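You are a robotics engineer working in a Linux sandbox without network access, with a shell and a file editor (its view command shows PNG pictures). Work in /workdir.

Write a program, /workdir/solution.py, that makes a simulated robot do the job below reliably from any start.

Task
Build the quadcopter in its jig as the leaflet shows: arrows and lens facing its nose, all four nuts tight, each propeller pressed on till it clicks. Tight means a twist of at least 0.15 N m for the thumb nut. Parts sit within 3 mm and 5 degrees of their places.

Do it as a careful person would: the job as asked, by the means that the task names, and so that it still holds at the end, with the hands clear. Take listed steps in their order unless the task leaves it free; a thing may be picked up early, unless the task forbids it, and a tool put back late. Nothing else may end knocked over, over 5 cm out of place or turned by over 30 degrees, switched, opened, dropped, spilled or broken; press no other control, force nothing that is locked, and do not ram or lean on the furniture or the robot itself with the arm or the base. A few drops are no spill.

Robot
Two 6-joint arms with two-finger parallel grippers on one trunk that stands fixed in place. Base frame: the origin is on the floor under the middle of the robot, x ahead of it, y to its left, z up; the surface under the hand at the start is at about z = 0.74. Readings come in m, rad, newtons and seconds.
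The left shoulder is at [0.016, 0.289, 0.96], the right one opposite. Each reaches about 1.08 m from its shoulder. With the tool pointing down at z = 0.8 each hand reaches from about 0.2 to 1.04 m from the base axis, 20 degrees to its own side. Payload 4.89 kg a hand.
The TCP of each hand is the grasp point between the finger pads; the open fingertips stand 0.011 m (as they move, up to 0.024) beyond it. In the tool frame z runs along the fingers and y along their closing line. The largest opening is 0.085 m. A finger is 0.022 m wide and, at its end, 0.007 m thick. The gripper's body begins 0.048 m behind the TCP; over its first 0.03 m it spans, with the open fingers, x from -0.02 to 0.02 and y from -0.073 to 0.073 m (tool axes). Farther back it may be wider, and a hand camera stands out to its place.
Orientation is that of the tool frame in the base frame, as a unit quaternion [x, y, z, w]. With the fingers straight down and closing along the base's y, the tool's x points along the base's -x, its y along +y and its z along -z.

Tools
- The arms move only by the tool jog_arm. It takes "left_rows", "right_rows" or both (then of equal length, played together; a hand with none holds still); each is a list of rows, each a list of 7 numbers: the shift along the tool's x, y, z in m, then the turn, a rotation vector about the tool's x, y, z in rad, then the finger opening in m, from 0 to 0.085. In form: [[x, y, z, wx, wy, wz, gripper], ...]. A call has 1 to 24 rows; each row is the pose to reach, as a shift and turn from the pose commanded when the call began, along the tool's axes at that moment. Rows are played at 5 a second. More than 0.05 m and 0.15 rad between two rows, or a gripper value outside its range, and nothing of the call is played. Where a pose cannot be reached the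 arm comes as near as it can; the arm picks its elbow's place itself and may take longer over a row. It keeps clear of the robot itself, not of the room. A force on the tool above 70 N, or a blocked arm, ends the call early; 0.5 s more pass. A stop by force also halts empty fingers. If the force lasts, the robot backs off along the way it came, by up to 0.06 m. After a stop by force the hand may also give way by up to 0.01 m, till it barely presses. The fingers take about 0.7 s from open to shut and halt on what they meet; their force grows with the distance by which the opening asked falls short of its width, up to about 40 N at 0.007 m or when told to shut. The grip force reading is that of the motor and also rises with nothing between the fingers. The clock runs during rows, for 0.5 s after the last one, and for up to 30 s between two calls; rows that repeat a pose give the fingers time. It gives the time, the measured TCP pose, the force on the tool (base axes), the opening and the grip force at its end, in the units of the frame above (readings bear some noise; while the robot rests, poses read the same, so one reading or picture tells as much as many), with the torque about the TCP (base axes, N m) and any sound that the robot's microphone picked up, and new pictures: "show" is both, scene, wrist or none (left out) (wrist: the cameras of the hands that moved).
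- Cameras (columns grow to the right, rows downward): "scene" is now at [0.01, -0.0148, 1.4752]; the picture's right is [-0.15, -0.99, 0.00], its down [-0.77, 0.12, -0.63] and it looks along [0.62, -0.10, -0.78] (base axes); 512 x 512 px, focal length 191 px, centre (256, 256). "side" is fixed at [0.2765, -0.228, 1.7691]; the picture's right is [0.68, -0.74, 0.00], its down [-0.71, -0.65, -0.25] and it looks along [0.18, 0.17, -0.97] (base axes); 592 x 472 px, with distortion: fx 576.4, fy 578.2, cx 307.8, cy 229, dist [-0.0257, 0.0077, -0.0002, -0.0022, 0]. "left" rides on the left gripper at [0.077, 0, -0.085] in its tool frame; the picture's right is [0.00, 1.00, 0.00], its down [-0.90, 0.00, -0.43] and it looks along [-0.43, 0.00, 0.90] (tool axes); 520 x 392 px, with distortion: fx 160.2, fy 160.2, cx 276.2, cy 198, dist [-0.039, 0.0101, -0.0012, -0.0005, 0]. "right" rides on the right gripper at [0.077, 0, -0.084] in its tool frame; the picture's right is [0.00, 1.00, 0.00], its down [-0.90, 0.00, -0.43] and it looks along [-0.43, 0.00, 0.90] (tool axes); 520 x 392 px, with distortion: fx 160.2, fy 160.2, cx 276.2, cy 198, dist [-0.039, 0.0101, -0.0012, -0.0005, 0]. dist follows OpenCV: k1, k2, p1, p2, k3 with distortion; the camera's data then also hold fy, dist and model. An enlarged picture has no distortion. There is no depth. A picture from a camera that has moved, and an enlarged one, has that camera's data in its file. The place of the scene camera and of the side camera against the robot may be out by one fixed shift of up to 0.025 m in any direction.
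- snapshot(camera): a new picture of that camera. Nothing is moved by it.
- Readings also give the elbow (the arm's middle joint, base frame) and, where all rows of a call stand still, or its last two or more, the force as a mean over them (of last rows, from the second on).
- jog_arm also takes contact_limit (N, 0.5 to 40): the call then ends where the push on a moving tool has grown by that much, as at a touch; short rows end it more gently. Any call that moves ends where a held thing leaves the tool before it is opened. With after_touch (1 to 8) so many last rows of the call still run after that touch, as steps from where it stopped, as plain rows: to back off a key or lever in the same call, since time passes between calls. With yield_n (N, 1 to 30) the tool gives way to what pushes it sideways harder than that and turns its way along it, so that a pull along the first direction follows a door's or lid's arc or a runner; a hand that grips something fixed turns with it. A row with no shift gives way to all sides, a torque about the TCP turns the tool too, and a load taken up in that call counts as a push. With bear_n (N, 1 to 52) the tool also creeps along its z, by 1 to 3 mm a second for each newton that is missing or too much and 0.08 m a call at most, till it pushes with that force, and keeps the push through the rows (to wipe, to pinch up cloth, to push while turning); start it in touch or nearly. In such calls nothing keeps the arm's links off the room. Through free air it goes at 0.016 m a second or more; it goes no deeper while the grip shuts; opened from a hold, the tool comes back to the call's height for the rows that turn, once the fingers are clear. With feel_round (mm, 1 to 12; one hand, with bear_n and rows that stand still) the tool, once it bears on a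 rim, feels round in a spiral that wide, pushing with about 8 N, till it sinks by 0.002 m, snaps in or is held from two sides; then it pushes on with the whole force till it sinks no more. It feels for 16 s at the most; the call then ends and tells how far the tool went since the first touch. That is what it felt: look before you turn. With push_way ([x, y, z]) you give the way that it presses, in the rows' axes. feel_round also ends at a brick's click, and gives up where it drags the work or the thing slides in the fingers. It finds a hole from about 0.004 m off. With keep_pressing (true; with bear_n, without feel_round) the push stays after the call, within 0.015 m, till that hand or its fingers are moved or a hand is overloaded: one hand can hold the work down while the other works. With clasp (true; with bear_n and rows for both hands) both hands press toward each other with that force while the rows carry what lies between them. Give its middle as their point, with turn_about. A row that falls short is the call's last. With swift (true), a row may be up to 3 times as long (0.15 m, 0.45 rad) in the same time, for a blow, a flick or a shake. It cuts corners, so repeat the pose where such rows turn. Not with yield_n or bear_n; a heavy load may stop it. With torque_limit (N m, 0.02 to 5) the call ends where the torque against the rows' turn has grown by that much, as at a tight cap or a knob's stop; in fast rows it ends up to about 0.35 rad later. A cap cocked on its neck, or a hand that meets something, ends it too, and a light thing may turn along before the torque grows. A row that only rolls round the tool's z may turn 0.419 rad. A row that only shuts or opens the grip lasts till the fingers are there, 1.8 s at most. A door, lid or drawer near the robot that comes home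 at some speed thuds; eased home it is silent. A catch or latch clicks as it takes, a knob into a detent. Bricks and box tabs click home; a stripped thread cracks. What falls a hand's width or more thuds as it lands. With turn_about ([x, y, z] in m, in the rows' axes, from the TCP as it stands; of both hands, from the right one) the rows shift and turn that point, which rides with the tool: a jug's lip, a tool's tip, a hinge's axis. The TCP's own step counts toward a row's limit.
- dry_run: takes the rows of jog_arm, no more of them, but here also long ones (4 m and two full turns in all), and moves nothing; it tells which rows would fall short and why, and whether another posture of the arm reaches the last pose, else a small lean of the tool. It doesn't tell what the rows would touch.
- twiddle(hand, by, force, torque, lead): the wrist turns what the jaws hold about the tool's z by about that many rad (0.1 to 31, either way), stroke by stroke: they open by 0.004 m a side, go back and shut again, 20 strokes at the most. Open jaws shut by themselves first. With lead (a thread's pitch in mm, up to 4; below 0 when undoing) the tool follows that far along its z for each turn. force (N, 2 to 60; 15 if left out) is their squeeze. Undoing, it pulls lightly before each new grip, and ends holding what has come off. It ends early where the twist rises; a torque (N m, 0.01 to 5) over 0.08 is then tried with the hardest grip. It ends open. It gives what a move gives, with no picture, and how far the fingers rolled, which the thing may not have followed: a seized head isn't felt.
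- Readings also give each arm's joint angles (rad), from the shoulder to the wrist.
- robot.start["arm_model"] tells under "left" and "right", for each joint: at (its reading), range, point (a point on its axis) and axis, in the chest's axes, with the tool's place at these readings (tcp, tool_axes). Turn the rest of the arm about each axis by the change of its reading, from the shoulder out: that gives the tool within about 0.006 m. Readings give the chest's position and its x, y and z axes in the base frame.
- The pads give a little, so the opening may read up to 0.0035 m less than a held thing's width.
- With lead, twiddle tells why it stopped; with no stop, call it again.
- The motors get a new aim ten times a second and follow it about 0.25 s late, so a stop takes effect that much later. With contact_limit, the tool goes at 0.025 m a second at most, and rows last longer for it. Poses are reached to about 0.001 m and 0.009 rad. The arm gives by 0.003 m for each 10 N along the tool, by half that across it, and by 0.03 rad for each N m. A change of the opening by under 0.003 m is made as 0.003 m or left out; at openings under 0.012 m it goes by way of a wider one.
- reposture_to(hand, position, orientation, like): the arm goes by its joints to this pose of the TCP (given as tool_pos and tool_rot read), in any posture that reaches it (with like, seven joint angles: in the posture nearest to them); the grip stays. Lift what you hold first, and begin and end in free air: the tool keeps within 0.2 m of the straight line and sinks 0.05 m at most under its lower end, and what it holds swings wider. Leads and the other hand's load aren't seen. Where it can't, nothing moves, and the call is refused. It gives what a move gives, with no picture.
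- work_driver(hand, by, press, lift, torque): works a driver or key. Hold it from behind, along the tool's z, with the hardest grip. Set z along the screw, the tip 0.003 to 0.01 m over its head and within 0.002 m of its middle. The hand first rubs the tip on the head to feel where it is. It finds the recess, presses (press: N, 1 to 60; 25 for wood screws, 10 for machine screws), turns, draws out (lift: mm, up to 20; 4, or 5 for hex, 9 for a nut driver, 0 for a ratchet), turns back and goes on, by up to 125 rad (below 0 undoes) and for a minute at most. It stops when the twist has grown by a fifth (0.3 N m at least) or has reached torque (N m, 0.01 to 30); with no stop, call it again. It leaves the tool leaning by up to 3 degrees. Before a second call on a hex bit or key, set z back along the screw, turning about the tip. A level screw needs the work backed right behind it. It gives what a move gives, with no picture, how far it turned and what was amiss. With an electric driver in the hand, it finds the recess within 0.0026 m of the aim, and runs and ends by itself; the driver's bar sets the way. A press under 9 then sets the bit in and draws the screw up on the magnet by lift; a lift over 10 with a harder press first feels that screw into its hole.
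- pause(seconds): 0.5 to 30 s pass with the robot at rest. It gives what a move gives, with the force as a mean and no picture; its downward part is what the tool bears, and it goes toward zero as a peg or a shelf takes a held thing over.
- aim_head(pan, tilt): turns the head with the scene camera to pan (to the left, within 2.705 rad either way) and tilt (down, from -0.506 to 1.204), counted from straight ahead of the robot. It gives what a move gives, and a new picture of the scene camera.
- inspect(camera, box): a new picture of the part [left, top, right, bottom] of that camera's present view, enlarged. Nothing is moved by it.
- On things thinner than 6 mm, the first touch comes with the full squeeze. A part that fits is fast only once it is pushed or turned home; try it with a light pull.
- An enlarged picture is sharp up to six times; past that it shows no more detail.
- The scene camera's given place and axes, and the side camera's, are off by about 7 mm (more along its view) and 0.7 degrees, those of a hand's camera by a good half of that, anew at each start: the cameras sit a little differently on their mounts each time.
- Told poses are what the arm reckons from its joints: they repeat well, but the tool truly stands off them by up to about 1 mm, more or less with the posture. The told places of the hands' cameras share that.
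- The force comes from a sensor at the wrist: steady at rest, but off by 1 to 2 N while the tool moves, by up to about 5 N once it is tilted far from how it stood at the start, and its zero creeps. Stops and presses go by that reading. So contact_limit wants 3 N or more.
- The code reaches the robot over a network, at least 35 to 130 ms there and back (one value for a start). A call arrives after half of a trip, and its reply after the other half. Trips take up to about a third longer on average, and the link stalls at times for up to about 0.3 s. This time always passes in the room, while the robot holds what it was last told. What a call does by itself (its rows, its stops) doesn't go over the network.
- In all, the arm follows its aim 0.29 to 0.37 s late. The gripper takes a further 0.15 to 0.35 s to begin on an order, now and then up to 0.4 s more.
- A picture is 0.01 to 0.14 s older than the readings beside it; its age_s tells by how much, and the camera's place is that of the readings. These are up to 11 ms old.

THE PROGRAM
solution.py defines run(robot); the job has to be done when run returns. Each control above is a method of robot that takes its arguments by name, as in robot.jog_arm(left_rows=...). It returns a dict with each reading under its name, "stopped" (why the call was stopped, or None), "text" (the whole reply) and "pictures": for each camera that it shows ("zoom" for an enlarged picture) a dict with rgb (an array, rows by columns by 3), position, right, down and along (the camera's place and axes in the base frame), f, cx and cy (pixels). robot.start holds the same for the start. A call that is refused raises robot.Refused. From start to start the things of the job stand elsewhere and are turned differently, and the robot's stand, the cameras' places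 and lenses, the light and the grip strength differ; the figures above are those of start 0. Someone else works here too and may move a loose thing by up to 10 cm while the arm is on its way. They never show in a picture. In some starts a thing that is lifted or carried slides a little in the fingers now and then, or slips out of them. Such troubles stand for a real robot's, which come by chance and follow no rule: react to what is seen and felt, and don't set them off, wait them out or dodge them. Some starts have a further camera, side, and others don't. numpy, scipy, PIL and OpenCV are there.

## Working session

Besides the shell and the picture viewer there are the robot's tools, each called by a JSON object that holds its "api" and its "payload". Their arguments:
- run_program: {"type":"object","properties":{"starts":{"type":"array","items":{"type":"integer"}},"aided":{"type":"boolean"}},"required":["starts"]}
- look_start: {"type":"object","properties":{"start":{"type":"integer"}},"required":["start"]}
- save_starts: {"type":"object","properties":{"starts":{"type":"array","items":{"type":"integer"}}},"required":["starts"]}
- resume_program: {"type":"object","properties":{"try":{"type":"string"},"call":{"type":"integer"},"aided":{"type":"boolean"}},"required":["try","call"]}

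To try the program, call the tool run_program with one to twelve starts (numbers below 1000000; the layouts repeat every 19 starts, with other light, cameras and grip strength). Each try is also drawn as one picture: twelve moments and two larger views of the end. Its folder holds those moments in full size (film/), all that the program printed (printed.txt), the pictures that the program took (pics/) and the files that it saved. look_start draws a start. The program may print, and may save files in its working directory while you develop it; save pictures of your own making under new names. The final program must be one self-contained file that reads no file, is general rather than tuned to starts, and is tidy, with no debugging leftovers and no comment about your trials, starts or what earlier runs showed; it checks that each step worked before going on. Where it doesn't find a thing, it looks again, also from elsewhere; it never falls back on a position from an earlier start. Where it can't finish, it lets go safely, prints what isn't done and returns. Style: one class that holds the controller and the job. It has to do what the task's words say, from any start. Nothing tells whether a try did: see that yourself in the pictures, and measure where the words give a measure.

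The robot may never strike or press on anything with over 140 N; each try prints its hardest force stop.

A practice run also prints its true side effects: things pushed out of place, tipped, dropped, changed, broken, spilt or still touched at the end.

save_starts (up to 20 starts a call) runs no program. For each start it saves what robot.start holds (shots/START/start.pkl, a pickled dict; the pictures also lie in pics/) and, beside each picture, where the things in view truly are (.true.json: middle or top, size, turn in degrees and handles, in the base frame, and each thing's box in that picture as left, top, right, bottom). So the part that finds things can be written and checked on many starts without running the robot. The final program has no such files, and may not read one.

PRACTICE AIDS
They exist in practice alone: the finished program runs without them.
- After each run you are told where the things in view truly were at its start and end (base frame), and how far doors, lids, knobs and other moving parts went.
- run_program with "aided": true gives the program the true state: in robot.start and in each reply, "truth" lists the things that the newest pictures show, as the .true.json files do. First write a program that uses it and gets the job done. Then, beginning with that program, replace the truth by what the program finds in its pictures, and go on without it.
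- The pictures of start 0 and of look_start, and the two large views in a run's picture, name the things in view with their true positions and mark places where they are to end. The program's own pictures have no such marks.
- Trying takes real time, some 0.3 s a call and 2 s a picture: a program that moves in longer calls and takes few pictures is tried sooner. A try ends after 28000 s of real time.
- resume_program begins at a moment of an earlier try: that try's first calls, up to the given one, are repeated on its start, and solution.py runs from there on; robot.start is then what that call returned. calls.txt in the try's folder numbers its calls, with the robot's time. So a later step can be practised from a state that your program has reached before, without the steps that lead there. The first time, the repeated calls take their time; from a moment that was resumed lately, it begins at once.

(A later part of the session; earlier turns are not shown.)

```bash
cd /workdir && sed -n 1,520p src/e_job.py
```

```text
# ---------------------------------------------------------------- the robot and its job

TABLE_LEVEL = 0.74      # roughly; the hand cameras measure it
CRUISE = 0.125          # height of the TCP over the mat between places
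STANDOFF = 0.045        # from where a grasp is approached
HOVER = 50              # mm over the frame at which a held part is measured
WIDE_OPEN = 0.085
NUT_PITCH, NUT_TORQUE = 0.8, 0.24


class Setback(Exception):
    """A step did not work, but may on another try."""


def find_mat(view):
    """The middle of the blue mat in a picture of the whole bench."""
    cell = 5 * MM
    x, y = np.mgrid[0.1:1.0:cell, -0.75:0.75:cell]
    ground = np.dstack([x, y, np.full(x.shape, TABLE_LEVEL + MAT_THICKNESS)])
    tint = sample(chroma(view.rgb), view.pixels(ground))
    blue = np.clip(tint[..., 1] - tint[..., 0], -0.4, 0.2)
    inner, outer = (cv2.blur(blue, tuple(round(side / cell) for side in MAT_SIZE[::-1] + rim)) for rim in (0, 0.08))
    return ground.reshape(-1, 3)[np.argmax(2 * inner - outer)]


class QuadcopterBuilder:
    """Drives the two arms, one at a time, through the steps of the leaflet."""

    def __init__(self, robot):
        self.robot, self.readings = robot, dict(robot.start)
        self.hands = []
        for name, side in (("right", -1), ("left", 1)):
            lens, tool = View(robot.start["pictures"][name]), self.pose_of(name)
            shoulder = np.array(robot.start["arm_model"][name]["point"][0])
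            self.hands.append(Hand(name, side, shoulder, lens, tool.inv() @ lens.told, tool, WIDE_OPEN))
        self.hand = self.hands[0]
        self.seats, self.loose, self.racks = leaflet_steps(), [], []
        self.bench = self.obstacles = None
        self.surveys = self.clicks = 0

    # ------------------------------------------------------------ controls

    def call(self, control, **arguments):
        reply = getattr(self.robot, control)(**arguments)
        self.readings.update(reply)
        self.clicks += any(sound in str(reply.get("heard")) for sound in ("snap", "click"))
        return reply

    def pose_of(self, name):
        position, orientation = self.readings[f"{name}_tool_pos"], self.readings[f"{name}_tool_rot"]
        return Pose(position, Rotation.from_quat(orientation).as_matrix())

    @property
    def tool(self):
        return self.pose_of(self.hand.name)

    @property
    def width(self):
        return self.readings[f"{self.hand.name}_gripper_width"]

    def rows(self, poses):
        """These poses as the argument of jog_arm or dry_run."""
        back, rows, twist = self.hand.aim.inv(), [], np.zeros(3)
        for local in (back @ pose for pose in poses):
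            ways = rotvec(local.R) * np.ones((2, 1))
            ways[1] -= 2 * np.pi * unit(ways[1])
            twist = ways[np.argmin(np.linalg.norm(ways - twist, axis=1))]
            rows.append(np.r_[local.p, twist, self.hand.opening].tolist())
        return rows

    def anchor(self):
        """Where the robot chose the commanded pose itself, takes it from the readings."""
        step = self.tool.step_to(self.hand.aim)
        self.hand.aim = self.tool.nudged(np.where(np.abs(step) < [0.9 * MM] * 3 + [0.009] * 3, step, 0))

    def play(self, poses, **options):
        """Leads the hand through poses that lie one row apart. Tells whether a touch ended the move."""
        hand = self.hand
        while poses:
            rows = self.rows(poses[:24])
            too_far = np.linalg.norm(np.diff(np.array(rows)[:, 3:6], axis=0), axis=1) > 0.149
            count = 1 + int(np.argmax(np.r_[too_far, True]))
            reply = self.call("jog_arm", **{f"{hand.name}_rows": rows[:count]}, **options)
            stopped, short = reply["stopped"], "out of reach" in reply["text"]
            at_rest = count > 1 and poses[count - 1] is poses[count - 2]
            hand.aim, poses = poses[count - 1], poses[count:]
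            astray = np.abs(self.tool.step_to(hand.aim)) > np.repeat([0.004, 0.03] if at_rest else [0.012, 0.06], 3)
            if stopped or short or astray.any() or "bear_n" in options:
                self.anchor()
            if hand.load and (self.width < (hand.load.plan.grip.width - 5) * MM or "left the" in (stopped or "")):
                part = self.unload()
                part.pose, part.colour, part.support = self.obstacles.dropped(part.kind.model, part.pose), 0.0, 0.0
                raise Setback(f"the {part.kind.name} slipped out of the fingers")
            if short or (stopped and not options):
                raise Setback(stopped or "the arm fell short")
            if stopped:
                return True
        return False

    def move(self, goal, step=0.045, hold=0, **options):
        return self.play((self.hand.line(self.hand.aim, goal, step) or [goal]) + [goal] * hold, **options)

    def shift(self, way, step=0.045, hold=0, **options):
        return self.move(self.hand.aim.shifted(way), step, hold, **options)

    def set_fingers(self, opening):
        self.hand.opening = float(np.clip(opening, 0, WIDE_OPEN))
        self.move(self.hand.aim, hold=1)

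    def settle(self, goal):
        """Comes as near to a pose as the arm can, whose aims go in whole millimetres."""
        self.move(goal, hold=1)
        for _ in range(3):
            miss = self.tool.step_to(goal)
            miss[np.abs(miss) < [0.58 * MM] * 3 + [0.0055] * 3] = 0
            if not miss.any():
                break
            self.move(self.hand.aim.nudged(np.r_[np.round(miss[:3] / MM) * MM, miss[3:]]))
        self.anchor()

    @property
    def cruise_level(self):
        return (self.bench.mat_level if self.bench else TABLE_LEVEL + MAT_THICKNESS) + CRUISE

    def route(self, start, goal):
        """Poses that lead over the things on the bench, and round the leaflet where it is in the way."""
        step = start.step_to(goal)
        if np.linalg.norm(step[:2]) < 0.01 and np.linalg.norm(step[3:]) < 0.15:
            return self.hand.line(start, goal) or [goal]
        routes, body = [], hull(WIDE_OPEN)
        if load := self.hand.load:
            body = np.concatenate([body, load.held(load.part.kind.model.corners).astype(np.float32)])
        for rise, retreat in ((0, 0), (0.05, 0), (0.05, 0.08), (0.14, 0.15)):
            first, last = (pose.shifted(Z * max(0, self.cruise_level + rise - pose.p[2])) for pose in (start, goal))
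            stops = [first, first.shifted(-X * retreat), last.shifted(-X * retreat), last]
            across = [pose for a, b in itertools.pairwise(stops) for pose in self.hand.line(a, b)]
            nearness = self.obstacles.cost(across[:-1], body).max(initial=0) if self.obstacles else 0
            poses = self.hand.line(start, first) + across + self.hand.line(last, goal)
            routes.append((nearness + 0.3 * len(routes), poses))
            if nearness == 0:
                break
        return min(routes, key=lambda route: route[0])[1]

    def travel(self, goal, hold=1):
        self.play(self.route(self.hand.aim, goal) + [goal] * hold)

    def in_reach(self, goals):
        """Whether the arm can travel to one, two, three or four poses in turn."""
        legs = [self.route(a, b) for a, b in itertools.pairwise([self.hand.aim] + goals)]
        path = [pose for leg in legs for pose in leg[::-(len(leg) * len(legs) // 24 + 1)][::-1]]
        try:
            return "fall short" not in self.call("dry_run", **{f"{self.hand.name}_rows": self.rows(path)})["text"]
        except self.robot.Refused:
            return False

    def rise(self):
        """Straight up to the height for travelling. A part that holds the hand back is left where it is."""
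        while (way := self.cruise_level - self.hand.aim.p[2]) > MM and self.shift(Z * way, 0.01, contact_limit=15):
            if not self.hand.load:
                raise Setback("the hand is caught")
            self.let_go()

    def park(self):
        self.travel(pointing_down([0.42, 0.55 * self.hand.side, 1.02]), hold=0)

    def use(self, hand):
        if hand is not self.hand:
            self.park()
            self.hand = hand

    # ------------------------------------------------------------ looking

    def things(self, without=None):
        """Model and pose of everything known to be on the mat or round it."""
        frame = self.hand.frame
        return ([(FRAME.model, frame), (PEGS, frame)]
                + [(seat.kind.model, frame @ seat.pose) for seat in self.seats if seat.pose]
                + [(part.kind.model, part.pose) for part in self.loose if part is not without])

    def planner(self, without=None):
        self.obstacles = Obstacles(self.bench, self.things(without))
        return Planner(self.obstacles, self.hand)

    def look(self, point, half):
        """An enlarged picture of what lies within half of a point."""
        hand, lens = self.hand, self.hand.lens
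        lens.camera = self.tool @ hand.eye @ hand.mount
        size = lens.size * np.clip(2 * half * lens.scale(point) / lens.size[1], 1 / 6, 1)
        corner = np.clip(lens.pixels(point) - size / 2, 0, lens.size - size)
        box = np.round(np.r_[corner, corner + size]).astype(int).tolist()
        view = View(self.call("inspect", camera=hand.name, box=box)["pictures"]["zoom"], hand.mount, hand.cast)
        fingers = hand_model(round(self.width / MM))
        view.blockers = [(fingers, self.tool)]
        view.behind_hand = view.silhouette(fingers.solids, self.tool, MM)
        return view

    def look_at(self, part):
        """A close picture of a part, in which all other known things are set aside."""
        view = self.look(part.middle, max(0.025, part.kind.model.radius + 0.008))
        own = view.silhouette(part.kind.model.bodies, part.pose)
        colours, depth = view.colours[own], view.depth(part.middle)
        for model, pose in self.things(without=part):
            view.explain(model, pose)
        view.colours[own] = colours
        for model, pose in self.things(without=part):
            view.block(model, pose, depth)
        for other in self.loose:
            if view.depth(other.middle) < depth and np.linalg.norm(other.middle - part.middle) < 0.08:
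                view.block(other.kind.model, other.pose)
        return view

    def stand_to_see(self, point, distance, lean, heading):
        """Brings the camera over a point, as near to that side as it can, but not to where a look has failed."""
        hand, ways = self.hand, list(itertools.product(around(12), (0, 0.05), (0, 0.4)))
        tools = [hand.viewpoint(point, distance + rise, max(lean, least), heading + yaw) for yaw, rise, least in ways]
        costs = self.planner().cost(tools, WIDE_OPEN)
        costs += [abs(wrap(yaw)) + 20 * rise + least for yaw, rise, least in ways]
        for misstep in hand.missteps:
            costs += [np.linalg.norm(tool(hand.eye.p) - misstep(hand.eye.p)) < 0.02 for tool in tools]
        for k in np.argsort(costs)[:12]:
            if self.in_reach([tools[k]]):
                return self.travel(tools[k])
        raise Setback("there is no place to look from")

    def find_frame(self, guess):
        """Looks for the frame in its jig from ever higher up. Returns its pose and the picture."""
        for distance in (0.3, 0.38, 0.46):
            self.travel(self.hand.viewpoint(guess, distance, 0, 0))
            view = self.look(guess, 0.4 * distance)
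            view.cast = self.hand.cast = np.median(chroma(view.rgb).reshape(-1, 2), 0) - MAT_CHROMA
            level = TABLE_LEVEL + MAT_THICKNESS
            blobs = view.blobs(FRAME.colours, level + MAT_BELOW_FRAME)
            found = [locate(FRAME, [view], place, 0, [level]) for place, area in blobs if 0.4 < area / FRAME.area < 2]
            best = max(found, key=lambda part: part.colour, default=None)
            if best and best.colour > 0.5:
                return best.pose, view
        raise Setback("the frame was not found")

    def calibrate(self, guess):
        """Measures the frame and how this hand's camera sits: by four pictures, and a touch for the height."""
        hand = self.hand
        hand.opening, hand.mount = 0.06, Pose()
        frame, wide = self.find_frame(guess)
        views, middle = [wide], frame(Z * 0.01)
        for heading, distance, lean in ((-1.5, 0.18, 0.35), (1.5, 0.2, 0.3), (0, 0.19, 0.1)):
            self.travel(hand.viewpoint(middle, distance, lean, heading))
            views.append(self.look(middle, 0.066))
        _, frame, _ = fit_mount(FRAME.model, frame, views)
        ways_round = [frame @ upright(yaw=yaw) for yaw in around(4)]
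        frame = max(ways_round, key=lambda pose: colour_fit(FRAME.model, pose, views))
        mount, frame, support = fit_mount(FRAME.model, frame, views)
        if support < 0.25:
            raise Setback("the camera could not be calibrated")
        hand.opening = 0.0
        self.travel(pointing_down(frame(Z * 0.09), frame.yaw), hold=2)
        for depth, step in ((0.09, 0.005), (0.008, MM)):
            if not self.shift(-Z * depth, step, contact_limit=4):
                raise Setback("the frame was not felt")
            error = self.tool.p[2] - reach(0) * MM - frame.p[2]
            self.shift(Z * 0.003, hold=1)
        self.shift(Z * 0.06, 0.02)
        if abs(error) > 0.02:
            raise Setback("something lies on the frame")
        hand.mount, hand.frame = mount.shifted(-error * hand.eye.R[2]), frame.shifted(error * Z)

    def set_up(self):
        for self.hand in self.hands:
            self.park()
        guess = find_mat(View(self.call("aim_head", pan=0.0, tilt=0.95)["pictures"]["scene"]))
        for hand in self.hands:
            self.use(hand)
            self.retry(lambda: self.calibrate(guess), 3)
            self.bench = self.bench or Bench(hand.frame)
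            guess = hand.frame.p
            self.sweep()
        self.racks = [(part.kind.model, part.pose) for part in self.loose if part.kind in RACKED]

    def sweep(self):
        """Searches this hand's half of the bench, from other places each time."""
        hand = self.hand
        hand.opening = WIDE_OPEN
        dx, dy, heading = [(0, 0, 0), (-0.04, 0.06, 0.6), (0.03, -0.05, -0.6)][self.surveys % 3]
        for x, y in ((-0.08, 0.1), (0.12, 0.1), (0.12, 0.3), (-0.08, 0.3)):
            point = np.r_[hand.frame.p[:2] + [x + dx, (y + dy) * hand.side], self.bench.mat_level]
            self.travel(hand.viewpoint(point, 0.3, 0.17, heading))
            view = self.look(point, 0.16)
            if not self.surveys:
                self.bench.record(view)
                self.bench.outline_leaflet()
            self.spot(view)

    def survey(self):
        self.surveys += 1
        for hand in sorted(self.hands, key=lambda hand: hand is not self.hand):
            self.use(hand)
            self.sweep()

    def look_round(self, point):
        point = np.r_[point[:2], self.bench.mat_level]
        self.hand.opening = WIDE_OPEN
        self.stand_to_see(point, 0.28, 0.1, 0)
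        self.spot(self.look(point, 0.15))

    def spot(self, view, keep=None):
        """Brings the loose parts up to date by a picture just taken from above, and maps all else as obstacles."""
        self.loose = [part for part in self.loose
                      if part is keep or not view.shows(part.middle, part.kind.model.radius / 2)
                      or colour_fit(part.kind.model, part.pose, [view]) > 0.1]
        for model, pose in self.things():
            view.explain(model, pose)
        wanted = list(dict.fromkeys(seat.kind for seat in self.seats if not seat.pose))
        for colour in dict.fromkeys(kind.colours[0] for kind in wanted):
            family, tried = [kind for kind in wanted if kind.colours[0] == colour], []
            while patch := next(self.patches(view, family, tried), None):
                tried.append(patch[0])
                if part := self.identify(*patch):
                    self.loose.append(part)
                    view.explain(part.kind.model, part.pose)
        surplus = [part for kind in wanted for part in self.ranked(kind)[self.needed(kind):]]
        self.loose = [part for part in self.loose if part is keep or part not in surplus or part.merit > 1.25]
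        self.bench.record(view)

    def needed(self, kind):
        return sum(seat.kind is kind and not seat.pose for seat in self.seats)

    def ranked(self, kind):
        """The loose parts of a kind, those first that are the least in doubt."""
        return sorted((part for part in self.loose if part.kind is kind),
                      key=lambda part: -part.merit - 0.3 * (part.pose.R[2, 2] > 0.98))

    def patches(self, view, family, tried):
        """Patches of colour near the mat that may be parts: their places, and the kinds that fit their size."""
        bench = self.bench
        for place, area in view.blobs([colour for kind in family for colour in kind.colours], bench.mat_level + 0.008):
            kinds = [kind for kind in family if 0.3 < area / kind.area < 3]
            near_mat = np.all(np.abs(place - self.hand.frame.p)[:2] < MAT_SIZE / 2 + 0.18)
            if (kinds and near_mat and view.shows(place, 0.012) and not bench.leaflet[tuple(bench.cells(place))]
                    and all(np.linalg.norm(place - other) > 0.004 for other in tried)):
                yield place, kinds

    def identify(self, place, kinds):
        """The new part that a closer picture shows at that place, if any."""
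        view = self.look(place, max(0.04, *(kind.model.radius + 0.01 for kind in kinds)))
        for model, pose in self.things():
            view.explain(model, pose)
        part = max((locate(kind, [view], place, *self.floors(kind, place)) for kind in kinds),
                   key=lambda part: part.support + colour_fit(part.kind.model, part.pose, [view], cap=1))
        round_it = view.colours[view.ring(part.kind.model.bodies, part.pose, 3 * MM, 12 * MM) & ~view.behind_hand]
        on_bench = np.isin(round_it, (MAT, WOOD, BLACK, KNOWN)).sum() > 0.55 * len(round_it)
        return part if part.likely and on_bench and not any(part.overlaps(other) for other in self.loose) else None

    def floors(self, kind, place):
        """The height of the ground there, and the heights at which a part of that kind may rest."""
        floors, frame = self.bench.levels(place, min(kind.model.radius, 0.025)), self.hand.frame
        if kind in RACKED:
            floors.append(self.bench.mat_level + RACK_HEIGHT)
        if np.abs(place - frame.p)[:2].max() < 0.06:
            floors += list(frame.p[2] + np.array([3, 18, 34]) * MM)
        return floors[0], floors

    # ------------------------------------------------------------ taking a part

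    def free_sites(self, part):
        reserved = self.racks + [(seat.kind.model, self.hand.frame @ seat.pose_at(seat.height))
                                 for seat in self.seats if not seat.carrier]
        return self.obstacles.free_sites(part.kind.model.radius, part.middle, reserved)

    def plans(self, part, seat):
        """Ways to bring a part to its seat, or else to a better place on the bench, best first."""
        planner = self.planner(without=part)
        direct = sorted(planner.to_seat(part, self.hand.frame @ seat.pose_at(seat.height)))[:16] if seat else []
        yield from (plan for plan in direct if plan.cost < 9)
        yield from sorted([plan for plan in direct if plan.cost >= 9] + planner.to_bench(part, self.free_sites(part)))

    def plan(self, part, seat):
        """The best of them that the arm can follow."""
        for plan in self.plans(part, seat):
            pick, place = plan.pick, plan.target @ plan.grasp
            approaches = [end.backed(distance) for end in (pick, place) for distance in (STANDOFF / 2, STANDOFF)]
            if (self.obstacles.cost(approaches, hull(plan.opening)).max() < 100
                    and self.in_reach([pick.backed(STANDOFF), pick, place, place.backed(STANDOFF)])):
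                return plan
        return None

    def grounded(self, part, view):
        """A part's pose, slid along the line of sight onto the bench where it nearly rests there."""
        foot = min(part.pose(part.kind.model.corners), key=lambda corner: corner[2])
        sunk, sight = self.bench.ground[tuple(self.bench.cells(foot))] - foot[2], part.middle - view.camera.p
        level = part.pose.R[2] @ part.kind.resting_side(part.pose)[0] > 0.999
        return part.pose.shifted(sight / sight[2] * sunk) if -4.5 * MM * level < sunk < 3 * MM else part.pose

    def relocate(self, part, views):
        kind = part.kind
        lowest, (ground, any_floor) = part.pose(kind.model.corners)[:, 2].min(), self.floors(kind, part.middle)
        for floors in ([max(lowest, ground)] + [None] * (len(views) > 1), any_floor):
            found = locate(kind, views, part.middle, ground, floors, [part.pose])
            if found.likely and colour_fit(kind.model, found.pose, views[-1:]) > 0.35:
                part.pose = self.grounded(found, views[-1])
                part.colour, part.support, part.lead = found.colour, found.support, found.lead
                self.loose = [other for other in self.loose if other is part or not part.overlaps(other)]
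                return
        self.loose.remove(part)
        raise Setback(f"the {kind.name} is no longer where it was")

    def measure(self, part, seat):
        """Looks at a loose part from above, from the side if it leaves a doubt, and from the start of the grasp."""
        hand, kind = self.hand, part.kind
        plan = next(self.plans(part, seat), None)
        heading = hand.heading(plan.pick) if plan and plan.fits else 0.0
        hand.opening = 0.06
        self.stand_to_see(part.middle, 0.2, 0, heading)
        views = [self.look_at(part)]
        self.relocate(part, views)
        self.spot(self.look(part.middle, 0.09), keep=part)
        plan = self.plan(part, seat)
        doubtful = kind is CAMERA or part.pose.R[2, 2] < 0.98 or not plan
        for side in (0, 1.2):
            if doubtful or part.lead < 0.1:
                telling = part.pose.yaw + np.pi if kind is CAMERA else heading + 1
                self.stand_to_see(part.middle, 0.19, 0.55, telling + side)
                views.append(self.look_at(part))
                self.relocate(part, views)
                plan, doubtful = self.plan(part, seat), False
        if plan:
            self.travel(plan.pick.backed(STANDOFF))
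            views.append(self.look_at(part))
            self.relocate(part, views)

    def approach(self, pick, opening):
        """Brings the open fingers down round a part."""
        self.hand.opening = opening
        self.travel(pick.backed(STANDOFF), hold=3)
        if self.move(pick.backed(3 * MM), 0.005, contact_limit=6):
            self.move(pick.backed(STANDOFF), 0.01)
            raise Setback("the fingers met something beside the part")
        self.settle(pick.backed(3 * MM))
        self.move(self.hand.aim.backed(-3 * MM), MM, contact_limit=5)

    def pinch(self, tool, opening, width):
        """Brings what lies between the fingers to their middle, and leaves it there."""
        self.approach(tool, opening)
        self.set_fingers(width)
        self.set_fingers(opening)
        self.move(tool.backed(STANDOFF), 0.012)

    def grip(self, part, plan):
        hand = self.hand
        self.approach(plan.pick, plan.opening)
        self.set_fingers((plan.grip.width - 8) * MM)
        self.loose.remove(part)
        hand.load = Load(part, plan, Pose(self.tool.inv()(plan.pick.p) * [1, 0, 1]) @ plan.grasp.inv())
        if not (-3.6 < self.width / MM - plan.grip.width < 1.6 and self.measure_load(lifted=False)):
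            self.let_go()
            raise Setback(f"the {part.kind.name} was not gripped squarely")

    def measure_load(self, lifted=True):
        """Finds from a picture how the part lies in the fingers. Tells whether the picture bears that out.

        Just gripped, its height is known and its place is sought. Once lifted, it can only slide down, tip or spin.
        """
        load, tool = self.hand.load, self.tool
        kind = load.part.kind
        view = self.look_at(Part(kind, tool @ load.held))
        expected = view.camera @ load.seen if lifted else tool @ load.held
        across, pivot = tool.R[:, 1], tool(Z * 0.018)
        down = unit(across * across[2] - Z)
        axes = np.stack([np.cross(across, down), across, down], 1)
        guesses, play = [(0, 0, 0)], 0.002 if np.abs(expected.R[2]).max() > 0.999 else 0.05
        if lifted:
            spins = (-0.2, -0.1, 0.1, 0.2) if kind in PROPELLERS else ()
            twists = [(0, 0), (-0.1, 0), (0.1, 0)] + [(0, spin) for spin in spins]
            guesses, play = [(drop * MM, pitch, spin) for drop in (0, 2.5, 5.5) for pitch, spin in twists], 0.002
            if kind is ARM:
                motor_down = np.sign(axes[:, 0] @ -expected.R[:, 0])
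                guesses += [(2 * MM, pitch * motor_down, 0) for pitch in np.arange(0.2, 1.9, 0.1)]
                play = 0.015
        fits = []
        for drop, pitch, spin in guesses:
            start = expected.turned(pitch * across + spin * down, pivot).shifted(drop * down)
            room = np.array([0.1, 0.4, 1.5 if drop else 0.3] if lifted else [1.5, 1, 0.05]) * MM
            twist = [0.002, 0.1 if pitch else play, 0.04 if spin else 0.02]
            stiffness = leeway(room, twist, axes, pivot + drop * down - start.p)
            pose, support = fit_edges(kind.model, start, [view], (1.5, 1, 0.6, 0.4, 0.3), stiffness)
            colour = colour_fit(kind.model, pose, [view])
            fits.append((support + 0.4 * colour - 0.08 * bool(pitch) - 0.03 * bool(drop), colour, pose))
        _, colour, pose = max(fits, key=lambda fit: fit[0])
        load.held, load.seen = tool.inv() @ pose, view.camera.inv() @ pose
        return colour > 0.3

    def unload(self):
        """Counts the held part as loose again, where it now is."""
        load, self.hand.load = self.hand.load, None
        load.part.pose = self.tool @ load.held
        self.loose.append(load.part)
        return load.part

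    def let_go(self):
        opening = max(self.hand.load.plan.opening, self.width + 0.005)
        self.unload()
        self.set_fingers(opening)
        self.move(self.hand.aim.backed(STANDOFF), 0.012, hold=1)

    def set_down(self, target):
        """Stands the held part on the bench."""
        load = self.hand.load
        place = target @ load.held.inv()
        self.travel(place.shifted(Z * 0.03))
        self.move(place.shifted(Z * 0.012), 0.005, contact_limit=5)
        self.shift(-Z * 0.015, 1.5 * MM, contact_limit=4)
        self.let_go()

    def put_aside(self):
        """Sets the held part down on a free place, as near as it can to the way up that it was or was to be."""
        load, planner = self.hand.load, self.planner()
        part, grasp, sites = load.part, load.held.inv(), self.free_sites(load.part)
        along, heading = grasp.R[:, 2], self.hand.heading(self.hand.aim)
        ups = [eased(load.plan.target.R[2], along, 0.96)[0], eased(part.pose.R[2], along, 0.85)[0]]
        options = [planner.set_down(part.kind, grasp, load.plan.opening, up, drop, some, heading)
                   for up in ups for some in (sites[::2], sites[1::2]) for drop in (0, 0.006, 0.012)]
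        for _, target in sorted(options, key=lambda option: option[0]):
```

```bash
cd /workdir; grep -c "open(\|pickle\|imwrite" solution.py; ls runs | sed 's/.*start//' | sort -n | uniq | tail -5
```

```text
0
305
306
307
308
309
```

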